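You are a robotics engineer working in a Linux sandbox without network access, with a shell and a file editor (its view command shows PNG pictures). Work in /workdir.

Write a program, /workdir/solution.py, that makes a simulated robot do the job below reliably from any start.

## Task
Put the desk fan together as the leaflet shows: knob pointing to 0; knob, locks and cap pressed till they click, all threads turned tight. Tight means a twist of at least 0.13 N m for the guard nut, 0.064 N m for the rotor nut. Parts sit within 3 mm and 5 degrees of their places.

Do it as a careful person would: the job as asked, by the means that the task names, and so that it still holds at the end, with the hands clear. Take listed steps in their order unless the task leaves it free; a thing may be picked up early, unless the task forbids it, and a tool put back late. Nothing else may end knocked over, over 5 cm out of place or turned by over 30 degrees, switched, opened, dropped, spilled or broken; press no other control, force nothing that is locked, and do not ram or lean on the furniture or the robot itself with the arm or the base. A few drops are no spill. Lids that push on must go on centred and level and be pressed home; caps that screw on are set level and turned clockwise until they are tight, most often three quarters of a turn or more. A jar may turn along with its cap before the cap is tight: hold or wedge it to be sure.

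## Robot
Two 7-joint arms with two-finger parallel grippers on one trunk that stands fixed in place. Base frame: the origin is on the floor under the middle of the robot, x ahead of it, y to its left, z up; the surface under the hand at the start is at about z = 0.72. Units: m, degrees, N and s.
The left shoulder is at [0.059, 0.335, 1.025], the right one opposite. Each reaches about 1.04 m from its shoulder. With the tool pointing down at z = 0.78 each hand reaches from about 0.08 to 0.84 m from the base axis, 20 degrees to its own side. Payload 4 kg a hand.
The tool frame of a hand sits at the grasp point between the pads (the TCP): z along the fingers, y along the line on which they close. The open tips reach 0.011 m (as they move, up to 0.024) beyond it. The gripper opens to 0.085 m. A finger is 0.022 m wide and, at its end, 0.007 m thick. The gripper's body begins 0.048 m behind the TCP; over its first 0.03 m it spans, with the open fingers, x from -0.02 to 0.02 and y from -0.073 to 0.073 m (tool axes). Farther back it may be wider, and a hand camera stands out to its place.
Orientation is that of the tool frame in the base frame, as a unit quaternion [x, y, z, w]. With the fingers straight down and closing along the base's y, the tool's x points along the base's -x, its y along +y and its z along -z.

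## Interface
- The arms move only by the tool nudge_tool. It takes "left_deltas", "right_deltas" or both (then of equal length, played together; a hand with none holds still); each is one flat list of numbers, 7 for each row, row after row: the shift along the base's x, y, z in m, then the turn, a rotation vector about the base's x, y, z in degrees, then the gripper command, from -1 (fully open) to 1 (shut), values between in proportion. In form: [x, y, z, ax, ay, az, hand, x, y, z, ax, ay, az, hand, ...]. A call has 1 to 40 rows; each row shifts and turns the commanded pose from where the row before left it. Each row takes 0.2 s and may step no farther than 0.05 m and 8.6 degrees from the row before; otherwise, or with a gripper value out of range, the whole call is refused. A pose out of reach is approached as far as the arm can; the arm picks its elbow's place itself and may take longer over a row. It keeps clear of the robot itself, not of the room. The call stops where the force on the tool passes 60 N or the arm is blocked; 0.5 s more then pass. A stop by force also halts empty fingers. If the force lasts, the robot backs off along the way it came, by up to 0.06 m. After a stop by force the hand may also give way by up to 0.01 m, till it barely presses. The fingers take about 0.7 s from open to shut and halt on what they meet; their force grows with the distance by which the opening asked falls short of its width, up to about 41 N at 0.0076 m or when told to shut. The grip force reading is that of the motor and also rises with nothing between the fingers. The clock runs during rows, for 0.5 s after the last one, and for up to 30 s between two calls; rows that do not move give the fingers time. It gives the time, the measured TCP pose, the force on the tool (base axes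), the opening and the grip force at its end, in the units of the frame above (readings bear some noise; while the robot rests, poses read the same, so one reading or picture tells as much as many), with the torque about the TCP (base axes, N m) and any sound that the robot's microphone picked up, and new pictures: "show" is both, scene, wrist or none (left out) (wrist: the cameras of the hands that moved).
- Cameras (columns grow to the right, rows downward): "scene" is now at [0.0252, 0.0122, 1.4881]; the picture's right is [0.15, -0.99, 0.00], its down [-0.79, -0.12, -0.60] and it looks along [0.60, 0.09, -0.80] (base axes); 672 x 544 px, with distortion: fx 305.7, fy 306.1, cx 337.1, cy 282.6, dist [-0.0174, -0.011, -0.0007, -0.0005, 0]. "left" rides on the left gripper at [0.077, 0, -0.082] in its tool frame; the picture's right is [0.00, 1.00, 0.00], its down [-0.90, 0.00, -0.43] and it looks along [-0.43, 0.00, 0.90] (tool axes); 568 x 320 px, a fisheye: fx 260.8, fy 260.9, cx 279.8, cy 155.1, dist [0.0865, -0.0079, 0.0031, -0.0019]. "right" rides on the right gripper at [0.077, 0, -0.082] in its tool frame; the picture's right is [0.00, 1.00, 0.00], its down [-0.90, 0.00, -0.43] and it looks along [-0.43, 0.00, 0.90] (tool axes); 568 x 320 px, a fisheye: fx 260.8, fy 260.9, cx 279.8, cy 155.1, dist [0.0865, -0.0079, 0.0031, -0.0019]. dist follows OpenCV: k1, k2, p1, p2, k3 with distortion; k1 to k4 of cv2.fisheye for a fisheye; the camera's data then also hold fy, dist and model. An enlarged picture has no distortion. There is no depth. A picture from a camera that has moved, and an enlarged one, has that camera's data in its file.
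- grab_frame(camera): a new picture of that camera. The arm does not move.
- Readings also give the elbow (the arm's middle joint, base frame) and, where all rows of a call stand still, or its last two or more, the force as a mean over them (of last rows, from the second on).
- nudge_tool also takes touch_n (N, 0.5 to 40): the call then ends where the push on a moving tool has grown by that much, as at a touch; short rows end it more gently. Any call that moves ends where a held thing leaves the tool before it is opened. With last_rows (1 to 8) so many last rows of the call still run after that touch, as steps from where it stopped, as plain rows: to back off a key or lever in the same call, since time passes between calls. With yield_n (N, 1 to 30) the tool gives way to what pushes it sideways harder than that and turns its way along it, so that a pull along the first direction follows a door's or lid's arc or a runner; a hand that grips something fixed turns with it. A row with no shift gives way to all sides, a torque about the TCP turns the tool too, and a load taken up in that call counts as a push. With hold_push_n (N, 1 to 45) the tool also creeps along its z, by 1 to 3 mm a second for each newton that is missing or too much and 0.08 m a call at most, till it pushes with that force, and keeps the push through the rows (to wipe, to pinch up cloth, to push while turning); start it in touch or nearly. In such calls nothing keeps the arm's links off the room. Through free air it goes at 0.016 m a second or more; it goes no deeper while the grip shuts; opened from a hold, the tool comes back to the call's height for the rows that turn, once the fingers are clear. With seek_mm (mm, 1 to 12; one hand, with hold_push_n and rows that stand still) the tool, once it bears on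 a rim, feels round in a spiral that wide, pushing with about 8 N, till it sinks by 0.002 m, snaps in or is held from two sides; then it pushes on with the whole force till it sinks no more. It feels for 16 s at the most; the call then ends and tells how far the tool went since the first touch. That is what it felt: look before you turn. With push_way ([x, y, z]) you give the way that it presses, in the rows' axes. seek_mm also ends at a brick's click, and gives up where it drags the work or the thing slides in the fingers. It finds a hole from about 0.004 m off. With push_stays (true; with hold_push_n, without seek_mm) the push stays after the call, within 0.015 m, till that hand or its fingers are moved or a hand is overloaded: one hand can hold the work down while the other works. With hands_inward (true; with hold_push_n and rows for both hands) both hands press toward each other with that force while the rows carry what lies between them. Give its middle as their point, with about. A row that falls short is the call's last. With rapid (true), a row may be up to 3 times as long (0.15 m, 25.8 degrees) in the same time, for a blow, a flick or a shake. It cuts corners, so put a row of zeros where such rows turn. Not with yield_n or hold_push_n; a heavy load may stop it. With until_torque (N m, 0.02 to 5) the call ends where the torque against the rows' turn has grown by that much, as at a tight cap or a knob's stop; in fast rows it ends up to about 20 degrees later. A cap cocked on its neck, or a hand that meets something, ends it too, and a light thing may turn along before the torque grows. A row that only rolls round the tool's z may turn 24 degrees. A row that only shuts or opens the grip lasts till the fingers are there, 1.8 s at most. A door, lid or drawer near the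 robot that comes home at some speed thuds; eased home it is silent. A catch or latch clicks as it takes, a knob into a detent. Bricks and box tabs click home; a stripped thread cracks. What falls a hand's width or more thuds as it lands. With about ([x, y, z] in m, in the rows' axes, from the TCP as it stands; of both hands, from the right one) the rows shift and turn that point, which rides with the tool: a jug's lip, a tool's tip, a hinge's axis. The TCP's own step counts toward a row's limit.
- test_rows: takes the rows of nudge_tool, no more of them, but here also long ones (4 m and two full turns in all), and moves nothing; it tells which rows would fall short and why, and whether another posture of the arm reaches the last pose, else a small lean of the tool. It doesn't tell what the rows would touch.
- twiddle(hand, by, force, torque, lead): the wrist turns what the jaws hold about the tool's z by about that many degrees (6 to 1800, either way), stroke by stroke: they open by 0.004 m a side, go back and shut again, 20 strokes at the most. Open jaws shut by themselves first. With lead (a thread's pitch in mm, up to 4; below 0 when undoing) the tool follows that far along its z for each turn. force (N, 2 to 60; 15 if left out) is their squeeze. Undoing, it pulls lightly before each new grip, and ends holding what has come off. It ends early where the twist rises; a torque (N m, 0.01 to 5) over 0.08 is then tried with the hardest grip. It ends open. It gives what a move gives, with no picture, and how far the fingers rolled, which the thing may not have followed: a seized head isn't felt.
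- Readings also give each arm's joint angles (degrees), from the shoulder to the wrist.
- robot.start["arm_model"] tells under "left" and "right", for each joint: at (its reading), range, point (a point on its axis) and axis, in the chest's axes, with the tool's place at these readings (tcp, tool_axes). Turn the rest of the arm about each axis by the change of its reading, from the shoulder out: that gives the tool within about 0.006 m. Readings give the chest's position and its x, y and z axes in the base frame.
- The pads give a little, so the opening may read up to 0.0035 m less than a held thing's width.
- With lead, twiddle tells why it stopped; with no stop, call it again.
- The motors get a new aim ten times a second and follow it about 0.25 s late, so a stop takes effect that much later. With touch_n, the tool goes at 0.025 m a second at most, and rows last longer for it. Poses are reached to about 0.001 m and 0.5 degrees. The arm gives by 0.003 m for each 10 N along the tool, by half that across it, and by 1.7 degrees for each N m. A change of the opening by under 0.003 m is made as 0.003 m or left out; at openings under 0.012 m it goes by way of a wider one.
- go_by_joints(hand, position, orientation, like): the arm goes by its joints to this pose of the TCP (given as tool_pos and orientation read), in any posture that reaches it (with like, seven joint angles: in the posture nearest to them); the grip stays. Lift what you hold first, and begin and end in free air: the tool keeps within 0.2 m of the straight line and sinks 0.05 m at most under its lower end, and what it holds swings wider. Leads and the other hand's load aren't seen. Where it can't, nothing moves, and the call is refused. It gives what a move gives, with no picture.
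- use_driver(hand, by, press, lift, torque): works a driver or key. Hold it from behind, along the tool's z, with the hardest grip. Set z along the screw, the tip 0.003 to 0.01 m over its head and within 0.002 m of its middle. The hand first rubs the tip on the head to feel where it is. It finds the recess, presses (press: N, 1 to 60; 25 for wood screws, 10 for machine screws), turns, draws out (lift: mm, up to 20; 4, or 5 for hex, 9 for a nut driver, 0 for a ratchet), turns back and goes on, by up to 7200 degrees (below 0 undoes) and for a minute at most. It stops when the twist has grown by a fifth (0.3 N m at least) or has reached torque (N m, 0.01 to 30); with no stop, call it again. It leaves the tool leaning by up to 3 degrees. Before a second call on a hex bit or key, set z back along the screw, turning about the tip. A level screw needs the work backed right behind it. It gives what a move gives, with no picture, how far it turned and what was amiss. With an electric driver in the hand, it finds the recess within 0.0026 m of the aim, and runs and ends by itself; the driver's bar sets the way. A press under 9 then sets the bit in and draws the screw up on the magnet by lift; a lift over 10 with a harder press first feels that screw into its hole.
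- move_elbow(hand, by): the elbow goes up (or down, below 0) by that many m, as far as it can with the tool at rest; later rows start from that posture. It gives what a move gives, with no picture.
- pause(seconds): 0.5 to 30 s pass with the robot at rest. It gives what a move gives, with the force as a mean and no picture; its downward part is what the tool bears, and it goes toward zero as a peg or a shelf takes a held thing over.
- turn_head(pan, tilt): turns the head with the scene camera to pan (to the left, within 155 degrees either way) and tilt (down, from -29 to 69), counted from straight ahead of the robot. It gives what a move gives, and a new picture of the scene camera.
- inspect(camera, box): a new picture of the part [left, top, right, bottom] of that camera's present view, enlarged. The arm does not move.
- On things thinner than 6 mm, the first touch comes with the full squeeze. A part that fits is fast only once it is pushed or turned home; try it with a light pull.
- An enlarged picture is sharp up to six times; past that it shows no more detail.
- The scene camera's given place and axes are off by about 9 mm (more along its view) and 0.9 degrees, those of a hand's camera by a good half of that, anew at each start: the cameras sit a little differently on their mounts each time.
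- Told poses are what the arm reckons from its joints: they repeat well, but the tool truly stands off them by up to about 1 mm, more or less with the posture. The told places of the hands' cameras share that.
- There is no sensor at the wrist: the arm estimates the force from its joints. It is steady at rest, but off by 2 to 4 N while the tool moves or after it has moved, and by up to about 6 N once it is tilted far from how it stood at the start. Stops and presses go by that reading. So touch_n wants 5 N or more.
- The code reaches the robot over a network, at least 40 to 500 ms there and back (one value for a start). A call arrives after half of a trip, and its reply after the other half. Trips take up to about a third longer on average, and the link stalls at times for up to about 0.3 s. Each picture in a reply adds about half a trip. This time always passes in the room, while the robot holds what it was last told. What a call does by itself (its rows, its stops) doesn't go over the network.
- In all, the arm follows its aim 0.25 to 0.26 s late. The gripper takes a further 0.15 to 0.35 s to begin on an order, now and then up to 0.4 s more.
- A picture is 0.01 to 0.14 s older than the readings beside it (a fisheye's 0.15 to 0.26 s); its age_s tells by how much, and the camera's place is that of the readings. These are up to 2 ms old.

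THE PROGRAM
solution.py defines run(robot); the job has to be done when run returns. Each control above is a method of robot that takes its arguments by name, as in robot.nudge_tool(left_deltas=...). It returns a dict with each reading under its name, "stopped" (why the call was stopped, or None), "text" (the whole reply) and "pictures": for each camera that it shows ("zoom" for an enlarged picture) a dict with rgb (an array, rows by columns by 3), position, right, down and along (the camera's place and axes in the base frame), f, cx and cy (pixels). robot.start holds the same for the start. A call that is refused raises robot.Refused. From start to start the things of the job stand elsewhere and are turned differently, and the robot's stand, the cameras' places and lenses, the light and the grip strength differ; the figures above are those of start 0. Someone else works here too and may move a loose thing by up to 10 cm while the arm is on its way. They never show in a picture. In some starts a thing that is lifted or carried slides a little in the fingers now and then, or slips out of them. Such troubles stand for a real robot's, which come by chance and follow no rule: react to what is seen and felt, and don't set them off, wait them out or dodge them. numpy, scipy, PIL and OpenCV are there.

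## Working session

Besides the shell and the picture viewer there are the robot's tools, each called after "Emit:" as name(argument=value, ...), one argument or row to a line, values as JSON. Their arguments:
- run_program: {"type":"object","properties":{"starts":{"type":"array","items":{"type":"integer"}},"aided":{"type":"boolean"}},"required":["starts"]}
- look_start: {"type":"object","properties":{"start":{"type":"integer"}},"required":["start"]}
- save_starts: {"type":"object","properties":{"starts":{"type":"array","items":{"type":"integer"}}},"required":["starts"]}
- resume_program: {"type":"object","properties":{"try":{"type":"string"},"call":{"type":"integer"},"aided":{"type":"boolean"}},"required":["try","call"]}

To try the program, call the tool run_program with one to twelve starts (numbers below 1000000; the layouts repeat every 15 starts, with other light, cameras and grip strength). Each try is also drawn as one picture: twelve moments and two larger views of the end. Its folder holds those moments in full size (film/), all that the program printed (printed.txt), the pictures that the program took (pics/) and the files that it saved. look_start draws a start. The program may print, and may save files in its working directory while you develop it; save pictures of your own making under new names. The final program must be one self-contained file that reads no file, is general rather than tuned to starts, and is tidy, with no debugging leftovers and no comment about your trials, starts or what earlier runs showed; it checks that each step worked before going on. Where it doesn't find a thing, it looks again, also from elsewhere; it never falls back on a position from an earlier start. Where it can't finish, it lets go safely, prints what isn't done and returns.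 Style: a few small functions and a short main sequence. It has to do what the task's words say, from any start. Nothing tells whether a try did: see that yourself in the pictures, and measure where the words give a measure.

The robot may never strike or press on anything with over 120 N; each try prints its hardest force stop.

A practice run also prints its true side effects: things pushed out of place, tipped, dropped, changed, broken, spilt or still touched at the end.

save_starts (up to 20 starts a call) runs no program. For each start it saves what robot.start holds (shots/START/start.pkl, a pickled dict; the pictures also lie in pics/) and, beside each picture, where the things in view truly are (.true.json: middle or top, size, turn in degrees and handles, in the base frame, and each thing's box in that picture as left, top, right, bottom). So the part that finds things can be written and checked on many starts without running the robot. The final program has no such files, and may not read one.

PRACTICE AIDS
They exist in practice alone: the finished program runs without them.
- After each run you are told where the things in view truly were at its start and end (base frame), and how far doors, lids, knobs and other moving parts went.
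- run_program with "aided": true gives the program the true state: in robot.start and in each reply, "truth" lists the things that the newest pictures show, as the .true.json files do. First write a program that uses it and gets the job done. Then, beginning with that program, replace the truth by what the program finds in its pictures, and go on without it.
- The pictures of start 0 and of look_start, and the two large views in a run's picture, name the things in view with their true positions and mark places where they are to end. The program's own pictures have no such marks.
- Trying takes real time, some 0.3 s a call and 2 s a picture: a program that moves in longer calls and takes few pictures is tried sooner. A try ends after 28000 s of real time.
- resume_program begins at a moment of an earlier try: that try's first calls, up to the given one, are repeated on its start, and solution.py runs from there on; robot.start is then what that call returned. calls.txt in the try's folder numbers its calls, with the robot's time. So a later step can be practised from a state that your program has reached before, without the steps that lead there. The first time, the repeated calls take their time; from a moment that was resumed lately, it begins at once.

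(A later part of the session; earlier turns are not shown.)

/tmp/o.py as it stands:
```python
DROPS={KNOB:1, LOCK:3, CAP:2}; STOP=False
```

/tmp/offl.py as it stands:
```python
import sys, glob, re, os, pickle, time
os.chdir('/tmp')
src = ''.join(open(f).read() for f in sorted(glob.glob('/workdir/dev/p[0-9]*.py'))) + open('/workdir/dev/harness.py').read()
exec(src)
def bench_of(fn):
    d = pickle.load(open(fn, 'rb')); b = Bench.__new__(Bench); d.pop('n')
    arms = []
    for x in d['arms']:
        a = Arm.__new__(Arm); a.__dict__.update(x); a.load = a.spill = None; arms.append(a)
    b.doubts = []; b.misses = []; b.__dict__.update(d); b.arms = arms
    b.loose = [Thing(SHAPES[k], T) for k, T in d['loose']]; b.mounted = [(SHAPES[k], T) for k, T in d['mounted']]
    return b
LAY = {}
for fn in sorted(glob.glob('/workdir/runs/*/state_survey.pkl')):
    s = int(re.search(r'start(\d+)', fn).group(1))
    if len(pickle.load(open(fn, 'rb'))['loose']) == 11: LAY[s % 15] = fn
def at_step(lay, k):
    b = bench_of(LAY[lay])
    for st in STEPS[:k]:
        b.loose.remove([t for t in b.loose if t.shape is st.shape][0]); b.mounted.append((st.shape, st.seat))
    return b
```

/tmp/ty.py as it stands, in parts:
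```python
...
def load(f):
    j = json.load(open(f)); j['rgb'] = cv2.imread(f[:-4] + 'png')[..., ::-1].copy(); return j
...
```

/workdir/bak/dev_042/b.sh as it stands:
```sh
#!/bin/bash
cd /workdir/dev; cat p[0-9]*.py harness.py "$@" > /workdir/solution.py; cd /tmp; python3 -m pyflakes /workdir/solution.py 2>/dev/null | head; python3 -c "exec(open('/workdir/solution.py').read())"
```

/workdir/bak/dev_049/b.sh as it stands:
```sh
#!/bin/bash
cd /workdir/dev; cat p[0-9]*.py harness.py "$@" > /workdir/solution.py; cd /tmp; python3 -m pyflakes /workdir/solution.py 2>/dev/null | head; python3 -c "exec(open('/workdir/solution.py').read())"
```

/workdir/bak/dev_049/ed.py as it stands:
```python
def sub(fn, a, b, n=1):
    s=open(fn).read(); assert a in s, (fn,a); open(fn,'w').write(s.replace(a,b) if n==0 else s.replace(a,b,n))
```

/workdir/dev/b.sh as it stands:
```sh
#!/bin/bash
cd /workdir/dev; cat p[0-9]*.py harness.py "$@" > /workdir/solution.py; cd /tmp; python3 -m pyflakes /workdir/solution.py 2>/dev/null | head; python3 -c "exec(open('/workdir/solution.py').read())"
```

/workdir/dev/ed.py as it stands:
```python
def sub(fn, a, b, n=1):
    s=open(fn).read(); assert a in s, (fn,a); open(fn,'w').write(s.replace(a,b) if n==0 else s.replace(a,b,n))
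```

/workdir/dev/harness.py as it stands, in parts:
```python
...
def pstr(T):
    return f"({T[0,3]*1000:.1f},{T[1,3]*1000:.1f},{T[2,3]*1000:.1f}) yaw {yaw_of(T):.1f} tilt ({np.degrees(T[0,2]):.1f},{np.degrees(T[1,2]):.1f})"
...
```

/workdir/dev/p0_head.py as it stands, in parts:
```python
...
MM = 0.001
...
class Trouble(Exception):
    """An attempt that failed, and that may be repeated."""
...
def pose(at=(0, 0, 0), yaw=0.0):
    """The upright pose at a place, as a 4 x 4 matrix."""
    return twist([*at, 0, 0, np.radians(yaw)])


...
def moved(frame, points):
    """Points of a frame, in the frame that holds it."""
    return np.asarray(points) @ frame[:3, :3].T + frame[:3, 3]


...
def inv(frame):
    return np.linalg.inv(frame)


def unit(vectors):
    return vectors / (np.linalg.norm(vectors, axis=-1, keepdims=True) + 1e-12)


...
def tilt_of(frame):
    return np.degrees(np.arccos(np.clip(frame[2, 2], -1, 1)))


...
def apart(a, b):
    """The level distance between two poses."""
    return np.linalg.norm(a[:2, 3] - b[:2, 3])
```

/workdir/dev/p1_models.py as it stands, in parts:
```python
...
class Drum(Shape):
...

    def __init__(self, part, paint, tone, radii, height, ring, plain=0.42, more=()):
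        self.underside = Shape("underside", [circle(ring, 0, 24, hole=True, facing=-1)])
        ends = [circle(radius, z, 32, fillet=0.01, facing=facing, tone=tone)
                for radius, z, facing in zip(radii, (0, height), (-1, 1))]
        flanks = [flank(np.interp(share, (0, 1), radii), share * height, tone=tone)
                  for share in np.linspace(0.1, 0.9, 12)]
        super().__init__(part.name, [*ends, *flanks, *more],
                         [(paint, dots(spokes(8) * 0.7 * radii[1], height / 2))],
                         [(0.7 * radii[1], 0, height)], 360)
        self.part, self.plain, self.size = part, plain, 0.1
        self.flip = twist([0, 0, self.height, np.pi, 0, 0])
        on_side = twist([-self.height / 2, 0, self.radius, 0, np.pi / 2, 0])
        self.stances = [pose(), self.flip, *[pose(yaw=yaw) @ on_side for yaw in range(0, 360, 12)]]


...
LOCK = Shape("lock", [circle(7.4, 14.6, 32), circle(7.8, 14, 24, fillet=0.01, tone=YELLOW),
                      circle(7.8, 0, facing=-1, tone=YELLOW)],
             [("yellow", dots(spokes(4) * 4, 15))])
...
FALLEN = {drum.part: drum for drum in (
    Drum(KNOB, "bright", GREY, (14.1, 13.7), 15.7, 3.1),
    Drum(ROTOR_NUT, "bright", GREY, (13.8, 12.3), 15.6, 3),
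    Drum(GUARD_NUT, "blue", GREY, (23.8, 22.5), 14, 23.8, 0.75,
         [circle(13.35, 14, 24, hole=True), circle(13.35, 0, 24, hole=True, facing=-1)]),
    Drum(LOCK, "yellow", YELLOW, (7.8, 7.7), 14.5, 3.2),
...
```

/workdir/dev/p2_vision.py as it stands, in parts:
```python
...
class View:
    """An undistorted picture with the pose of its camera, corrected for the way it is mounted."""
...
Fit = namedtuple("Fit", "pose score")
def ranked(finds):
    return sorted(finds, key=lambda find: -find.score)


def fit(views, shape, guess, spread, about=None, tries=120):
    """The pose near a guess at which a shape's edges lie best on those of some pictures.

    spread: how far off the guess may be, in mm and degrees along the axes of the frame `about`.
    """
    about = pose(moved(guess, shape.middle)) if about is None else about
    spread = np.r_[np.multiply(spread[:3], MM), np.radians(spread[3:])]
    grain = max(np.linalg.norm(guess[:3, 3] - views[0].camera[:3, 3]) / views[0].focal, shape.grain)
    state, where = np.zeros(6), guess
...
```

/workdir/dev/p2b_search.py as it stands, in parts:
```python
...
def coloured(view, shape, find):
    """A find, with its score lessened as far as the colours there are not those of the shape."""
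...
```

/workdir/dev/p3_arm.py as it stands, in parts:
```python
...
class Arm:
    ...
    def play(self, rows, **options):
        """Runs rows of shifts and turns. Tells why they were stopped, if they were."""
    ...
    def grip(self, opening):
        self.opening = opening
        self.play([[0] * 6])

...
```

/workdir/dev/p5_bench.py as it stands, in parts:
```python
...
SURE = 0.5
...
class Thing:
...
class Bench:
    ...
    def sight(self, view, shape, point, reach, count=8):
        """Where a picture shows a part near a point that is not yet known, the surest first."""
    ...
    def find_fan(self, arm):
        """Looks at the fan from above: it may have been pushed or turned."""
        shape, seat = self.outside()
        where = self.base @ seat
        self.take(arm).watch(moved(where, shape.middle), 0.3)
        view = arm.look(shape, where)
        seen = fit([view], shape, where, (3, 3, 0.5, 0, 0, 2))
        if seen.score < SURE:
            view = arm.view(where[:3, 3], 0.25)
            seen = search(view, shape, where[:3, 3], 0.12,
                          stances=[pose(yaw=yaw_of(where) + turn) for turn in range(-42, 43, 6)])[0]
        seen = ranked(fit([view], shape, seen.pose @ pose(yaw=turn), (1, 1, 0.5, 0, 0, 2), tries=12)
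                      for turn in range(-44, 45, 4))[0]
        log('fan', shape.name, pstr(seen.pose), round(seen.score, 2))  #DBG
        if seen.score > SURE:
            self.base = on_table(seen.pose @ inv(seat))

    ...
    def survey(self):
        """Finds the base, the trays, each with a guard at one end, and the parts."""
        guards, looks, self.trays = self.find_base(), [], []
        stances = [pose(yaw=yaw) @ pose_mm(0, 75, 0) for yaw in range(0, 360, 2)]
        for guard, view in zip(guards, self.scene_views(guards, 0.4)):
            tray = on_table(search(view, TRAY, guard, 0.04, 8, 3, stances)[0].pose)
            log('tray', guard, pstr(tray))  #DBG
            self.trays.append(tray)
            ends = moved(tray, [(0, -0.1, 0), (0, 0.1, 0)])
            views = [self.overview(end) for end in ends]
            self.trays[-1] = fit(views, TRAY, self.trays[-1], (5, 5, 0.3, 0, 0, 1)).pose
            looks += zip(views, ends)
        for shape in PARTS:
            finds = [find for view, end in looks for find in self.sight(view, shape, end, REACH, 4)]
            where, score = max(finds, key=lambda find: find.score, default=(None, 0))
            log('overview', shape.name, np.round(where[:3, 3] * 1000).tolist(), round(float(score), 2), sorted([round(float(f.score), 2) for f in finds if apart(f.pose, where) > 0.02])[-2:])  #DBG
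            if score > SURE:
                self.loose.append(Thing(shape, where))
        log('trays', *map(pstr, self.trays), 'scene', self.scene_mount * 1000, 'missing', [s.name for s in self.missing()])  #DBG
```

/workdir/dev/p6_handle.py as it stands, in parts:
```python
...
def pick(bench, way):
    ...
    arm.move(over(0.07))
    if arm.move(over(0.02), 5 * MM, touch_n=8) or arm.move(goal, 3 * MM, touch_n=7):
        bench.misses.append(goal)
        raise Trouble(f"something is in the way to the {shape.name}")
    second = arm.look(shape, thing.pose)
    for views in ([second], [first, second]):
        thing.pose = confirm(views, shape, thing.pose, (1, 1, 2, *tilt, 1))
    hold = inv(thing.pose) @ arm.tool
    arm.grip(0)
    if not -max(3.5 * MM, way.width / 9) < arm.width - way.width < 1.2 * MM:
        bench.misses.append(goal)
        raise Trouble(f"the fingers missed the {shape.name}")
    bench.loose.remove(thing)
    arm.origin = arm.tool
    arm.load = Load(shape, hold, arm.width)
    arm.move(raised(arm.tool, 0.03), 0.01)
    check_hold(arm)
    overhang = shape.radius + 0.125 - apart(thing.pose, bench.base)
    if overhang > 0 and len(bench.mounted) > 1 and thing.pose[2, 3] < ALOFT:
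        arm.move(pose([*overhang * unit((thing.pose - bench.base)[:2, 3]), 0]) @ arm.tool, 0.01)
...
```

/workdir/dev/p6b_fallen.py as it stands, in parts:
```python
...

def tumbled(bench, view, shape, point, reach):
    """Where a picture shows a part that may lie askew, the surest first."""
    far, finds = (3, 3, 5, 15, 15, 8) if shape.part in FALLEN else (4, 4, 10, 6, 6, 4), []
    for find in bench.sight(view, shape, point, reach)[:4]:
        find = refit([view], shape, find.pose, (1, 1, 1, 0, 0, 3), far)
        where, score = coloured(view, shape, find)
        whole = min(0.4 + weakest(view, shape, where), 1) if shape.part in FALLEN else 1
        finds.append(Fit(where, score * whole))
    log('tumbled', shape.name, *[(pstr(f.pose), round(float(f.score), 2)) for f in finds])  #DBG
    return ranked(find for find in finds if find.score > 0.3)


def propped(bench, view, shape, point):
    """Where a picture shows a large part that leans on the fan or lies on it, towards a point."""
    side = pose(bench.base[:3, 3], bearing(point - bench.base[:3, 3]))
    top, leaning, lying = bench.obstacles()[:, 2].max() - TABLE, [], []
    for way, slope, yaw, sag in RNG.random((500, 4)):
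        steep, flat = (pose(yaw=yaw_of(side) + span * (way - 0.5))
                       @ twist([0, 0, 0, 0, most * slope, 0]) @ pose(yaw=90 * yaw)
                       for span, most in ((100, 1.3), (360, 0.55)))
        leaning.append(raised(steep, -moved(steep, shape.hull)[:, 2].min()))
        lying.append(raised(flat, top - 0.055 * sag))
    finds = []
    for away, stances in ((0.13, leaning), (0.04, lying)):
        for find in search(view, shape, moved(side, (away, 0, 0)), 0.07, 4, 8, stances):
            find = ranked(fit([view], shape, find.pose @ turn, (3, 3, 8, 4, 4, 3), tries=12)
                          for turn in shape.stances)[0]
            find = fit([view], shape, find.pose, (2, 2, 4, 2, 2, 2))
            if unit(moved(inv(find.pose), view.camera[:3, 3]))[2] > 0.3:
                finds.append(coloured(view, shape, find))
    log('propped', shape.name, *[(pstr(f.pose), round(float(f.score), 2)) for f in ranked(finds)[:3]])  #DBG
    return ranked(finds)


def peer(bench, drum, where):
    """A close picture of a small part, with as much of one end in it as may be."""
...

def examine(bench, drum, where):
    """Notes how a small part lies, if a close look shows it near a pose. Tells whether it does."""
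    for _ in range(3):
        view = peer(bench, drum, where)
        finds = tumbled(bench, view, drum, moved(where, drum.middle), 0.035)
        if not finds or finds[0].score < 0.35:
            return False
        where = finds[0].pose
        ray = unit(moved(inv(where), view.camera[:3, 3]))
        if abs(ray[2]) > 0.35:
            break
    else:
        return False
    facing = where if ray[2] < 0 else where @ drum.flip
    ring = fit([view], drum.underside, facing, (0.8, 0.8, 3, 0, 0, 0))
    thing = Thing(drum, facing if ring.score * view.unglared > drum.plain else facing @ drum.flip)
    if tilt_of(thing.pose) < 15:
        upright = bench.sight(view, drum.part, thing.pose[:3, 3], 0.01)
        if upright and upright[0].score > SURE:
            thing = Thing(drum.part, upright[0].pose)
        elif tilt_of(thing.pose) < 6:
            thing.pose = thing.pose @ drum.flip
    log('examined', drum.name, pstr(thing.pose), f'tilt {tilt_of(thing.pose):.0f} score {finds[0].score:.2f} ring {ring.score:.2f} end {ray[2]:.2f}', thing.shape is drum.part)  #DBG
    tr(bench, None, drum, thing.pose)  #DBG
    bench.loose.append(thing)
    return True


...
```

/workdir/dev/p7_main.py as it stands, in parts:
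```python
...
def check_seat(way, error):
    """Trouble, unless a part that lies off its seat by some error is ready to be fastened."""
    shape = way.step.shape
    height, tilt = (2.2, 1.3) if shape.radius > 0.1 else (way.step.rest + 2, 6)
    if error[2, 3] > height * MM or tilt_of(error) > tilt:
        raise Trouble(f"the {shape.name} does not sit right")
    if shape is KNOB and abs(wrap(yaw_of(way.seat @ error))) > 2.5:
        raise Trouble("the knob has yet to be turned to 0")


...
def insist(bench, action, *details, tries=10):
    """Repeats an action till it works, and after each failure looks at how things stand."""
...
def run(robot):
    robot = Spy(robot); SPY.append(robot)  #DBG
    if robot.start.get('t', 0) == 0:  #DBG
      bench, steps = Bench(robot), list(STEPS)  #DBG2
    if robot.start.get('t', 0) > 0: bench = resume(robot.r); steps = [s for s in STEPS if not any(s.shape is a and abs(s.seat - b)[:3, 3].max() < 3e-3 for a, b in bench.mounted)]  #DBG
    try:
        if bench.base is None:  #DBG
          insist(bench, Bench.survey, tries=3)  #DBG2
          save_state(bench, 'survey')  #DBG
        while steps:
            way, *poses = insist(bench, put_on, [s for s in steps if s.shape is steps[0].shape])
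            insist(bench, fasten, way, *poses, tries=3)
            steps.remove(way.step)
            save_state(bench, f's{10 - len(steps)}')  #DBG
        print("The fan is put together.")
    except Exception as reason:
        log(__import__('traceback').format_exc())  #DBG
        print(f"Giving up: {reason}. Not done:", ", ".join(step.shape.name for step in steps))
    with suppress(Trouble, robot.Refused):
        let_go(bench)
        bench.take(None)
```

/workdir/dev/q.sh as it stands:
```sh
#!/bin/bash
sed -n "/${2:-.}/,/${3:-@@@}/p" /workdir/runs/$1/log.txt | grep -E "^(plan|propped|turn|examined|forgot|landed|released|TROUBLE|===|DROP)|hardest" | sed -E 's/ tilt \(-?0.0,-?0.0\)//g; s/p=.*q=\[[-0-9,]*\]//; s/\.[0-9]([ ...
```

```bash
cd /workdir/runs/053_start403; sed -n '/TROUBLE the part slipped/,/TROUBLE the lock does not go on/p' log.txt | grep -E "^(fit|tumbled|examined)|w=1[0-9]\.[0-9] g=4.*stopped|#3(0|1)[0-9] " | sed -E 's/ q=\[[-0-9,]*\]//; s/ T=\[[^]]*\]//; s/ moved.*//' | cut -c1-130 | head -48; ls f03[0-2]*
```

```text
fit f0286_63_frontguard 0.80 (601.0,119.9,864.0) yaw 0.3 tilt (0.0,0.0)
fit f0290_64_tray 0.86 (589.6,-169.7,720.8) yaw -90.0 tilt (0.0,0.0)
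fit f0290_65_lock 0.81 (684.6,-235.0,738.5) yaw -179.9 tilt (0.0,-0.0)
fit f0290_66_lock 0.81 (684.9,-234.8,738.0) yaw -180.0 tilt (0.2,-2.2)
tumbled lock ('(684.6,-235.0,738.5) yaw -179.9 tilt (0.0,-0.0)', 0.81)
fit f0293_67_lock 0.74 (690.5,-239.6,731.5) yaw -217.1 tilt (-45.7,34.6)
fit f0293_68_lock 0.83 (690.3,-239.6,728.9) yaw -217.8 tilt (-45.3,35.1)
fit f0293_69_lock 0.85 (690.3,-239.6,728.5) yaw -218.0 tilt (-45.2,35.2)
tumbled lock ('(690.3,-239.6,728.5) yaw -218.0 tilt (-45.2,35.2)', 0.85)
fit f0297_70_lock 0.71 (684.2,-234.5,723.8) yaw 0.0 tilt (0.0,0.0)
fit f0297_71_lock 0.83 (683.5,-233.2,723.1) yaw -0.1 tilt (1.0,-7.2)
fit f0297_72_lock 0.85 (683.4,-233.1,722.9) yaw -0.1 tilt (1.0,-7.4)
tumbled lock ('(683.4,-233.1,722.9) yaw -0.1 tilt (1.0,-7.4)', 0.85)
fit f0297_73_underside 0.34 (683.7,-235.0,735.6) yaw -180.1 tilt (-1.0,7.4)
examined lock (684.0,-234.9,723.9) yaw -0.0 tilt (0.0,0.0) tilt 0 score 0.85 ring 0.34 end 0.80 True
  #300 993s nudge r  p=[676.8,-230.6,823.9] h=-30.2 F=[-2.1,1.1,1.0] w=30.2 g=0.2
fit f0301_74_lock 0.53 (684.4,-234.5,723.9) yaw -0.0 tilt (0.0,0.0)
fit f0301_75_lock 0.53 (684.4,-234.5,724.0) yaw -0.0 tilt (0.0,0.0)
  #302 995s nudge r  p=[676.7,-230.3,825.3] h=-30.2 F=[-1.7,0.8,0.6] w=30.2 g=0.0
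  #303 998s nudge r {'touch_n': 8} p=[676.8,-230.3,774.6] h=-29.7 F=[-1.8,-0.7,1.3] w=30.2 g=0.0
  #304 1001s nudge r {'touch_n': 7} p=[677.1,-230.0,755.0] h=-30.2 F=[-1.1,0.7,0.7] w=30.2 g=0.0
fit f0305_76_lock 0.57 (684.2,-234.6,724.2) yaw -0.0 tilt (0.0,0.0)
fit f0305_77_lock 0.57 (684.2,-234.6,724.3) yaw -0.0 tilt (0.0,0.0)
fit f0305_78_lock 0.55 (684.3,-234.7,724.5) yaw -0.0 tilt (0.0,0.0)
fit f0305_79_lock 0.55 (684.3,-234.7,724.6) yaw -0.0 tilt (0.0,0.0)
  #306 1003s nudge r  p=[677.2,-229.9,755.4] h=-30.2 F=[-1.0,0.7,0.7] w=14.8 g=45.5
  #307 1004s nudge r  p=[676.6,-229.8,785.3] h=-30.2 F=[-0.2,1.0,-1.8] w=14.8 g=45.9
fit f0308_80_lock 0.52 (683.8,-235.0,754.8) yaw -0.0 tilt (-0.1,0.1)
fit f0308_81_lock 0.55 (683.6,-235.1,753.7) yaw -0.0 tilt (-0.6,0.4)
fit f0308_82_lock 0.55 (683.6,-235.1,753.6) yaw -0.0 tilt (-0.6,0.4)
  #309 1008s nudge r  p=[677.3,-230.2,964.6] h=-30.2 F=[-2.2,0.3,1.8] w=14.8 g=46.5
  #310 1012s nudge r  p=[504.0,23.7,963.9] h=44.9 F=[-1.4,0.3,-0.4] w=14.8 g=45.9
  #311 1014s nudge r  p=[505.3,25.0,920.4] h=45.4 F=[-0.3,-1.2,1.8] w=14.8 g=45.2
fit f0312_83_lock 0.36 (511.6,30.2,888.6) yaw 75.6 tilt (0.1,0.2)
fit f0312_84_lock 0.56 (510.2,29.1,889.9) yaw 75.6 tilt (0.8,0.9)
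fit f0312_85_lock 0.57 (510.1,29.1,889.8) yaw 75.6 tilt (1.0,1.0)
fit f0313_86_pin 0.58 (525.3,42.7,869.3) yaw -179.7 tilt (0.0,0.0)
  #314 1016s nudge r  p=[520.2,37.9,918.9] h=45.5 F=[-2.5,-1.0,0.5] w=14.8 g=45.7
  #315 1018s nudge r {'touch_n': 6} p=[520.1,38.4,913.6] h=45.0 F=[-2.6,-0.3,1.0] w=14.8 g=45.7
fit f0316_87_lock 0.56 (525.6,42.9,883.2) yaw 75.2 tilt (-0.0,0.1)
fit f0316_88_lock 0.56 (525.7,42.9,883.8) yaw 75.2 tilt (0.1,0.4)
  #317 1020s nudge r {'touch_n': 6} p=[519.7,38.0,911.2] h=44.9 F=[-2.8,-0.2,0.4] w=14.8 g=46.1
  #318 1022s nudge r {'touch_n': 6} p=[519.6,37.8,907.6] h=44.8 F=[-3.4,0.4,0.8] w=14.8 g=45.5 stopped in row 5 (right hand): the 
fit f0319_89_lock 0.55 (525.0,42.8,877.2) yaw 75.0 tilt (-0.1,-0.0)
fit f0319_90_lock 0.58 (525.0,42.8,877.5) yaw 75.0 tilt (0.4,0.4)
fit f0322_91_lock 0.56 (525.1,42.8,883.5) yaw 75.7 tilt (-0.0,-0.0)
fit f0322_92_lock 0.58 (525.2,42.9,884.2) yaw 75.7 tilt (0.2,0.1)
  #324 1029s nudge r {'touch_n': 6} p=[520.0,38.1,907.7] h=44.9 F=[-1.7,-0.4,0.1] w=14.8 g=45.8 stopped in row 5 (right hand): the
f0301_74_lock.jpg
f0301_75_lock.jpg
f0305_76_lock.jpg
f0305_77_lock.jpg
f0305_78_lock.jpg
f0305_79_lock.jpg
f0308_80_lock.jpg
f0308_81_lock.jpg
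f0308_82_lock.jpg
f0312_83_lock.jpg
f0312_84_lock.jpg
f0312_85_lock.jpg
f0313_86_pin.jpg
f0316_87_lock.jpg
f0316_88_lock.jpg
f0319_89_lock.jpg
f0319_90_lock.jpg
f0322_91_lock.jpg
f0322_92_lock.jpg
f0325_93_lock.jpg
f0325_94_lock.jpg
f0328_95_lock.jpg
f0328_96_lock.jpg
```

```bash
cd /workdir/runs/053_start403; python3 - <<'EOF'
import cv2, numpy as np
ims=[cv2.imread(f) for f in ['v0293.png','v0297.png','v0305.png','v0308.png','f0313_86_pin.jpg','v0319.png']]
ims=[cv2.resize(i,(480,int(i.shape[0]*480/i.shape[1]))) for i in ims]
h=max(i.shape[0] for i in ims); ims=[cv2.copyMakeBorder(i,0,h-i.shape[0],0,0,0) for i in ims]
cv2.imwrite('/tmp/m.png',np.vstack([np.hstack(ims[:3]),np.hstack(ims[3:])]))
EOF
```

```text
(no output)
```

View /tmp/m.png

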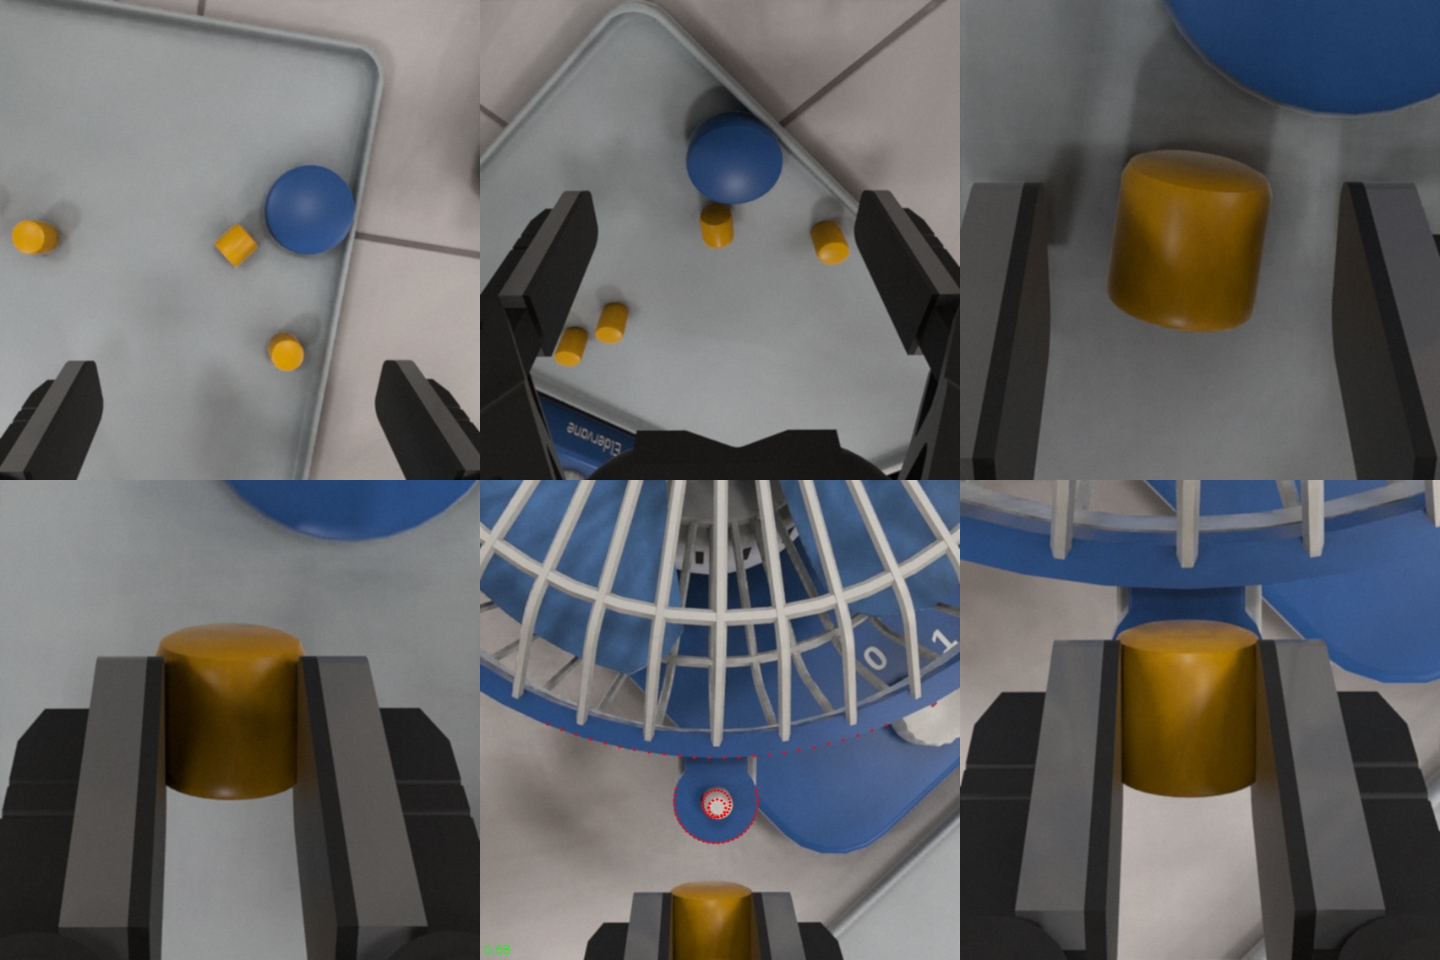

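```bash
cd /workdir/dev; python3 - <<'EOF'
exec(open('ed.py').read())
f='p6b_fallen.py'
sub(f,'''def examine(bench, drum, where):
    """Notes how a small part lies, if a close look shows it near a pose. Tells whether it does."""
    for _ in range(3):
        view = peer(bench, drum, where)
        finds = tumbled(bench, view, drum, moved(where, drum.middle), 0.035)
        if not finds or finds[0].score < 0.35:
            return False
        where = finds[0].pose
''','''def examine(bench, drum, where):
    """Notes how a small part lies, if close looks show it near a pose. Tells whether they do.

    The first look is from above: seen at a slant, a lying part is much like a standing one.
    """
    where, views, near = pose(moved(where, drum.middle) - drum.middle), [], (1, 1, 1, 4, 4, 4)
    for _ in range(3):
        views.append(view := peer(bench, drum, where))
        finds = tumbled(bench, view, drum, moved(where, drum.middle), 0.035)
        if not finds or finds[0].score < 0.35:
            return False
        rivals = [finds[0].pose, fit([view], drum, where, near).pose][:len(views)]
        where = max(rivals, key=lambda rival: fit(views, drum, rival, near).score)
''')
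f='p6_handle.py'
sub(f,'''    arm.grip(0)
    tight = arm.play(''','''    arm.grip(0)
    if arm.width < (grip.width - 6) * MM:
        raise Trouble(f"the fingers have lost the {shape.name}")
    tight = arm.play(''')
f='p7_main.py'
sub(f,"way.seat @ error))) > 2.5:","way.seat @ error))) > 2:")
sub(f,"insist(bench, fasten, way, *poses, tries=3)","insist(bench, fasten, way, *poses, tries=5)")
EOF
grep -h -E "'hold_push_n': 16" /workdir/runs/053_*/log.txt | sed -E 's/.*until_torque.: ([0-9.]+).* w=([0-9.]+).*/\1 \2/' | sort | uniq -c | tr '\n' ';'
cat > /tmp/t3.py <<'EOF'
exec(open('/tmp/offl.py').read())
def load_view(fn):
    d = pickle.load(open(fn + '.pkl', 'rb')); rgb = cv2.imread(fn + '.png')[..., ::-1].copy(); T = d['told']
    v = View(dict(position=T[:3,3], right=T[:3,0], down=T[:3,1], along=T[:3,2], f=d['f'], cx=d['centre'][0], cy=d['centre'][1], rgb=rgb), np.zeros(6)); v.camera = d['camera']; return v
if __name__ == '__main__':
    b = bench_of('/workdir/runs/053_start403/state_s5.pkl'); drum = FALLEN[LOCK]
    b.loose = [t for t in b.loose if apart(t.pose, pose((.65,-.197,0))) > 0.01]
    views = [load_view(f'/workdir/runs/053_start403/v0{n}') for n in (293, 297)]
    w = tumbled(b, views[0], drum, np.array([.6846, -.235, .731]), 0.035)[0]
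    fs = tumbled(b, views[1], drum, moved(w.pose, drum.middle), 0.035); near = (1,1,1,4,4,4)
    for r in (fs[0].pose, fit(views[1:], drum, w.pose, near).pose): print(pstr(r), round(tilt_of(r)), fit(views, drum, r, near).score, fit(views[1:], drum, r, near).score)
EOF
python3 /tmp/t3.py
```

```text
      2 0.23 26.9;      1 0.23 27.1;      3 0.23 27.2;      3 0.23 27.3;      1 0.23 27.4;      1 0.23 28.0;      1 0.23 28.1;      1 0.35 11.3;      1 0.35 46.2;      6 0.35 46.4;      3 0.35 46.5;      2 0.35 48.0;(683.4,-233.1,722.9) yaw -0.1 tilt (0.9,-7.3) 7 0.6584661543891188 0.8551308482232882
(690.1,-239.1,728.9) yaw -218.1 tilt (-45.1,35.3) 89 0.6836049128649542 0.7520978647687694
```

```bash
cd /workdir/dev; python3 - <<'EOF'
exec(open('ed.py').read())
f='p6b_fallen.py'
s=open(f).read()
a=s.index('    where, views, near = pose(moved(where, drum.middle)'); b=s.index('    thing = Thing(drum, facing if')
s=s[:a]+'''    middle = moved(where, drum.middle)
    view = first = peer(bench, drum, pose(middle - drum.middle))
    where, score = max(tumbled(bench, view, drum, middle, 0.035), key=score_of, default=(where, 0))
    if score > 0.35 and abs(end_on(view, where)) < 0.35:
        view = peer(bench, drum, where)
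        where = fit([first, view], drum, where, (2, 2, 4, 4, 4, 4)).pose
        where, score = coloured(view, drum, fit([view], drum, where, (1, 1, 1, 3, 3, 3)))
    if score < 0.35 or abs(end_on(view, where)) < 0.35:
        return False
    facing = where if end_on(view, where) < 0 else where @ drum.flip
    ring = fit([view], drum.underside, facing, (0.8, 0.8, 3, 0, 0, 0))
'''+s[b:]
s=s.replace("score {finds[0].score:.2f} ring {ring.score:.2f} end {ray[2]:.2f}","score {score:.2f} ring {ring.score:.2f} end {end_on(view, where):.2f}")
s=s.replace("if unit(moved(inv(find.pose), view.camera[:3, 3]))[2] > 0.3:","if end_on(view, find.pose) > 0.3:")
s=s.replace('''def tumbled(''','''def end_on(view, where):
    """1 where a picture shows a part from over its top, 0 from its side, -1 from below."""
    return unit(moved(inv(where), view.camera[:3, 3]))[2]


def tumbled(''')
s=s.replace("where, score = max(tumbled(bench, view, drum, middle, 0.035), key=score_of, default=(where, 0))","where, score = surest(tumbled(bench, view, drum, middle, 0.035))")
open(f,'w').write(s)
sub('p2_vision.py','''def fit(views''','''def surest(finds):
    return max(finds, key=lambda find: find.score, default=Fit(pose(), 0.0))


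def fit(views''')
sub('p5_bench.py',"where, score = max(finds, key=lambda find: find.score, default=(None, 0))","where, score = surest(finds)")
sub('p5_bench.py',"""        seen = ranked(fit([view], shape, seen.pose @ pose(yaw=turn), (1, 1, 0.5, 0, 0, 2), tries=12)
                      for turn in range(-44, 45, 4))[0]""","""        seen = surest(fit([view], shape, seen.pose @ pose(yaw=turn), (1, 1, 0.5, 0, 0, 2), tries=12)
                      for turn in range(-44, 45, 4))""")
sub(f,"""            find = ranked(fit([view], shape, find.pose @ turn, (3, 3, 8, 4, 4, 3), tries=12)
                          for turn in shape.stances)[0]""","""            find = surest(fit([view], shape, find.pose @ turn, (3, 3, 8, 4, 4, 3), tries=12)
                          for turn in shape.stances)""")
sub(f,"""        upright = bench.sight(view, drum.part, thing.pose[:3, 3], 0.01)
        if upright and upright[0].score > SURE:
            thing = Thing(drum.part, upright[0].pose)""","""        upright = surest(bench.sight(view, drum.part, thing.pose[:3, 3], 0.01))
        if upright.score > SURE:
            thing = Thing(drum.part, upright.pose)""")
EOF
cat > /tmp/t4.py <<'EOF'
__name__ = 'x'
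exec(open('/tmp/t3.py').read())
b = bench_of('/workdir/runs/053_start403/state_s5.pkl'); drum = FALLEN[LOCK]
b.loose = [t for t in b.loose if apart(t.pose, pose((.65,-.197,0))) > 0.01]
views = iter([load_view(f'/workdir/runs/053_start403/v0{n}') for n in (293, 297)])
peer = lambda *a: next(views); tr = lambda *a: None; log = print
print(examine(b, drum, pose((.6846, -.235, .724))))
EOF
python3 /tmp/t4.py | cut -c1-200; sed -n '/^def examine/,/^def haunts/p' p6b_fallen.py | grep -v DBG
```

```text
tumbled lock ('(690.3,-239.6,728.5) yaw -218.0 tilt (-45.2,35.2)', 0.85)
examined lock (690.0,-239.4,731.1) yaw -218.6 tilt (-44.8,35.7) tilt 88 score 0.75 ring 0.45 end -0.65 False
True
def examine(bench, drum, where):
    """Notes how a small part lies, if close looks show it near a pose. Tells whether they do.

    The first look is from above: seen at a slant, a lying part is much like a standing one.
    """
    middle = moved(where, drum.middle)
    view = first = peer(bench, drum, pose(middle - drum.middle))
    where, score = surest(tumbled(bench, view, drum, middle, 0.035))
    if score > 0.35 and abs(end_on(view, where)) < 0.35:
        view = peer(bench, drum, where)
        where = fit([first, view], drum, where, (2, 2, 4, 4, 4, 4)).pose
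        where, score = coloured(view, drum, fit([view], drum, where, (1, 1, 1, 3, 3, 3)))
    if score < 0.35 or abs(end_on(view, where)) < 0.35:
        return False
    facing = where if end_on(view, where) < 0 else where @ drum.flip
    ring = fit([view], drum.underside, facing, (0.8, 0.8, 3, 0, 0, 0))
    thing = Thing(drum, facing if ring.score * view.unglared > drum.plain else facing @ drum.flip)
    if tilt_of(thing.pose) < 15:
        upright = surest(bench.sight(view, drum.part, thing.pose[:3, 3], 0.01))
        if upright.score > SURE:
            thing = Thing(drum.part, upright.pose)
        elif tilt_of(thing.pose) < 6:
            thing.pose = thing.pose @ drum.flip
    bench.loose.append(thing)
    return True


def haunts(bench, shape):
```

```bash
cd /workdir/runs; for p in lock cap knob "rotor nut"; do echo "$p: $(cat 0[2-5]*/log.txt | grep -E "^examined $p " | grep -oE 'ring [0-9.]+' | awk '{printf "%d\n", $2*20}' | sort -n | uniq -c | awk '{printf "%.2f:%d ", $2/20, $1}')"; done; cd 053_start403; python3 - <<'EOF'
import cv2
i=cv2.imread('v0297.png'); print(i.shape); h,w=i.shape[:2]
c=i[int(h*.37):int(h*.57), int(w*.39):int(w*.59)]
cv2.imwrite('/tmp/m.png',cv2.resize(c,(400,400),interpolation=cv2.INTER_CUBIC))
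EOF
```

```text
lock: 0.05:4 0.10:3 0.15:7 0.20:1 0.25:8 0.30:8 0.35:8 0.55:1 0.70:4 0.80:3 0.90:1 
cap: 0.00:1 0.05:7 0.10:3 0.15:1 0.35:2 0.40:10 0.55:3 0.60:3 0.65:1 
knob: 0.05:3 0.10:8 0.15:1 0.20:1 0.35:1 0.50:3 0.55:1 0.85:1 0.90:2 0.95:35 
rotor nut: 0.00:9 0.05:1 0.15:5 0.20:4 0.25:4 0.30:5 0.35:7 0.40:8 0.45:7 0.50:4 0.55:1 0.80:1 0.85:2 0.90:3 0.95:1 
(568, 568, 3)
```

View /tmp/m.png

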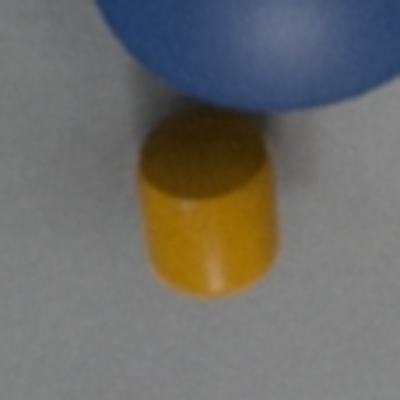

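```bash
cd /workdir/runs; for p in lock cap knob "rotor nut"; do echo "== $p"; for r in 02 03 04 05; do echo " $r: $(cat $r*/log.txt | grep -E "^examined $p " | sed -E 's/.* tilt ([0-9]+) score.* ring ([0-9.]+) .*/\2@\1/' | grep -E '^0\.(3[5-9]|[4-8])' | sort | sed 's/^0\.//' | tr '\n' ' ')"; done; done; grep -l -E "^examined rotor nut .* ring 0\.(4|5)" 0[2-5]*/log.txt | tr '\n' ' '
```

```text
== lock
 02: 
 03: 36@0 37@81 37@81 39@81 70@97 74@98 81@180 82@180 
 04: 35@91 35@92 38@0 58@172 
 05: 36@0 72@95 73@95 81@92 
== cap
 02: 
 03: 38@1 39@1 40@0 40@1 40@1 40@1 41@1 42@1 43@0 43@1 43@1 43@1 57@180 57@180 58@180 61@180 62@180 64@180 69@180 
 04: 
 05: 
== knob
 02: 
 03: 52@94 53@94 53@94 56@95 
 04: 39@90 89@94 
 05: 
== rotor nut
 02: 
 03: 82@93 89@84 89@86 
 04: 36@90 36@90 36@94 38@177 38@84 38@96 39@90 40@90 40@93 41@90 41@90 42@89 42@92 44@76 44@91 45@83 45@95 47@174 47@86 47@90 48@175 49@90 52@90 52@90 52@90 52@93 57@90 
 05: 
048_start315/log.txt 048_start319/log.txt 
```

```bash
cd /workdir/runs; for f in $(grep -l -E "^examined knob .* ring 0\.5" 0[3-5]*/log.txt); do echo $f; grep -E "^(examined knob|turn)" $f | sed -E 's/ yaw [-0-9.]+ tilt \([^)]*\)//; s/\.[0-9]([,)])/\1/g' | cut -c1-90 | head -8; done; for f in 048_start315 048_start319; do echo $f;  grep -E "^(examined rotor|turn|DROP rotor n)" $f/log.txt | sed -E 's/ yaw [-0-9.]+ tilt \([^)]*\)//; s/\.[0-9]([,)])/\1/g' | cut -c1-90 | head -7; done
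```

```text
030_start110/log.txt
examined knob (823,140,734) tilt 95 score 0.48 ring 0.56 end 0.75 False
examined knob (823,140,734) tilt 94 score 0.46 ring 0.53 end 0.74 False
examined knob (823,140,734) tilt 94 score 0.50 ring 0.52 end 0.73 False
examined knob (823,140,734) tilt 94 score 0.50 ring 0.53 end 0.74 False
turn 0 to lean 40 roll 40 room 3 (544,408,738)
turn 0 to lean 0 roll 60 room 18 (701,-217,725)
turn -0 to lean -0 roll 60 room 19 (701,-217,724)
turn 0 to lean 0 roll 60 room 18 (701,-217,724)
048_start315
examined rotor nut (724,282,724) tilt 0 score 0.46 ring 0.05 end -0.99 True
DROP rotor nut [([-19, 56, 114], 177)] [{'name': 'rotor nut', 'centre': [0.651, 0.145, 0.8
examined rotor nut (678,91,837) tilt 86 score 0.62 ring 0.25 end -0.61 False
examined rotor nut (681,100,836) tilt 82 score 0.53 ring 0.15 end 0.77 False
examined rotor nut (649,199,839) tilt 90 score 0.40 ring 0.19 end 0.71 False
examined rotor nut (642,163,836) tilt 90 score 0.49 ring 0.34 end -0.61 False
examined rotor nut (663,95,836) tilt 90 score 0.47 ring 0.40 end -0.43 False
048_start319
DROP rotor nut [([-11, 55, 113], 177)] [{'name': 'rotor nut', 'centre': [0.612, 0.127, 0.8
examined rotor nut (605,189,839) tilt 176 score 0.36 ring 0.34 end -0.65 False
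examined rotor nut (593,164,838) tilt 93 score 0.53 ring 0.52 end 0.63 False
examined rotor nut (624,79,836) tilt 90 score 0.49 ring 0.49 end -0.55 False
examined rotor nut (614,70,836) tilt 92 score 0.58 ring 0.42 end 0.60 False
examined rotor nut (591,75,834) tilt 177 score 0.46 ring 0.38 end -0.80 False
examined rotor nut (591,74,837) tilt 174 score 0.67 ring 0.47 end -0.78 False
```

```bash
cd /workdir/dev; sed -i 's/plain=0.42/plain=0.5/' p1_models.py; cat e_drop.py; grep -h "=== s5\|=== s9\|=== s3" /workdir/runs/053_start40{0,2,6,7,9}/log.txt | tr '\n' ' '
```

```text
def drop_one(bench, shape, rng):
    step = [s for s in STEPS if s.shape is shape][0]
    way = choose(bench, [step]); pick(bench, way); arm = way.arm
    h = rng.uniform(0.02, 0.14)
    to = unit((bench.base @ way.seat - arm.tool)[:2, 3]) * rng.uniform(0, 0.05) * (h > 0.07)
    arm.move(pose([*to, h]) @ arm.tool, 0.02)
    arm.opening = way.opening
    arm.load, arm.spill = None, arm.tool @ inv(arm.load.hold)
    arm.play([[*to / 5, 0.015, 0, 0, 4]] * 4)
    arm.play([[0] * 6] * 5)
    raise Trouble('dropped on purpose')

def mend(bench, shape, flag, rng):
    if flag: flag.pop(); drop_one(bench, shape, rng)
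    stand_up(bench, shape)

def true_of(bench, shape):
    bench.take(None); bench.robot.grab_frame(camera='scene')
    return [(t['centre'], t.get('tilt')) for t in bench.robot.truth if t['name'] == TNAMES[shape.name] and (t.get('tilt') or shape is not LOCK)]

def run(robot):
    bench = resume(robot); rng = np.random.default_rng(SEED)
    for shape in ORDER:
        n = bench.robot.n; log('=== drop', shape.name)
        try: insist(bench, mend, shape, [1], rng); res = 'ok'
        except Lost as e: res = f'LOST {e}'; let_go(bench)
        print(shape.name, res, n, bench.robot.n, true_of(bench, shape))
        if res != 'ok': ORDER[:] = [s if s is not shape else CAP if shape is not CAP else LOCK for s in ORDER]
=== s3 call 237 t=663 === s5 call 310 t=961 === s9 call 473 t=1294 === s3 call 190 t=539 === s5 call 262 t=820 === s9 call 431 t=1126 === s3 call 196 t=570 === s5 call 268 t=864 === s9 call 439 t=1214 === s3 call 234 t=594 === s5 call 306 t=868 === s9 call 495 t=1233 === s3 call 214 t=535 === s5 call 278 t=792 === s9 call 441 t=1083 
```

```bash
cd /workdir/dev; echo 'SEED=11; ORDER=[LOCK,LOCK,CAP,LOCK,CAP,LOCK,LOCK,CAP]' > /tmp/o.py; ./b.sh e_drop.py /tmp/o.py
```

```text
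(no output)
```

Emit:
resume_program(
  try="053_start402",
  call=262,
  aided=true,
)

```text
start 402: the program ran to its end; ended at 1980 s after 595 calls; force stops 0; side effects: none; picture: runs/054_start402/film.png
truly, at the start (base frame, m): desk fan base middle [0.591, 0.096, 0.798], turned 113.0 degrees; rear fan guard middle [0.531, 0.374, 0.753], turned -91.0 degrees; fan rotor middle [0.729, 0.407, 0.737], turned -46.0 degrees; front fan guard middle [0.552, -0.17, 0.748], turned -90.0 degrees; speed knob middle [0.693, -0.078, 0.732], turned 127.0 degrees; guard nut middle [0.683, 0.285, 0.731], turned -91.0 degrees; rotor nut middle [0.758, 0.284, 0.732], turned -91.0 degrees; guard lock middle [0.737, -0.088, 0.731], turned -148.0 degrees; guard lock middle [0.737, -0.135, 0.731], turned 133.0 degrees; guard lock middle [0.759, -0.168, 0.731], turned -84.0 degrees; guard lock middle [0.724, -0.275, 0.731], turned -67.0 degrees; centre cap middle [0.731, -0.214, 0.73], turned 170.0 degrees; guard draining tray middle [0.64, -0.17, 0.726], turned -90.0 degrees; rotor draining tray middle [0.619, 0.374, 0.726], turned -91.0 degrees
truly, at the end (base frame, m): desk fan base middle [0.59, 0.097, 0.798], turned 113.0 degrees; rear fan guard middle [0.553, 0.081, 0.849], turned -156.0 degrees; fan rotor middle [0.553, 0.081, 0.855], turned -66.0 degrees; front fan guard middle [0.553, 0.081, 0.888], turned -66.0 degrees; speed knob middle [0.665, 0.129, 0.757], turned 113.0 degrees; guard nut middle [0.553, 0.081, 0.832], turned -43.0 degrees; rotor nut middle [0.553, 0.081, 0.876], turned -81.0 degrees; guard lock middle [0.526, -0.111, 0.731], turned -55.0 degrees; guard lock middle [0.731, -0.135, 0.731], turned 134.0 degrees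; guard lock middle [0.753, -0.167, 0.731], turned -83.0 degrees; guard lock middle [0.72, -0.275, 0.731], turned -67.0 degrees; centre cap middle [0.602, -0.195, 0.73], turned 7.0 degrees; cabinet top panel middle [0.534, -0.715, 0.74], turned -94.0 degrees; rotor draining tray middle [0.62, 0.375, 0.726], turned -91.0 degrees
truly, parts that move: right pink door pivot pin slides from 0 (shut) to 8 (open) mm: -0 at the start, -0 to -0 on the way, -0 at the end
lock ok 262 289 []
lock ok 293 384 []
cap ok 388 523 [([0.594, -0.23, 0.73], 0)]
lock ok 527 636 []
cap ok 640 666 [([0.589, -0.192, 0.73], 0)]
lock ok 670 763 []
lock ok 767 792 []
cap ok 796 853 [([0.602, -0.195, 0.73], 0)]
```

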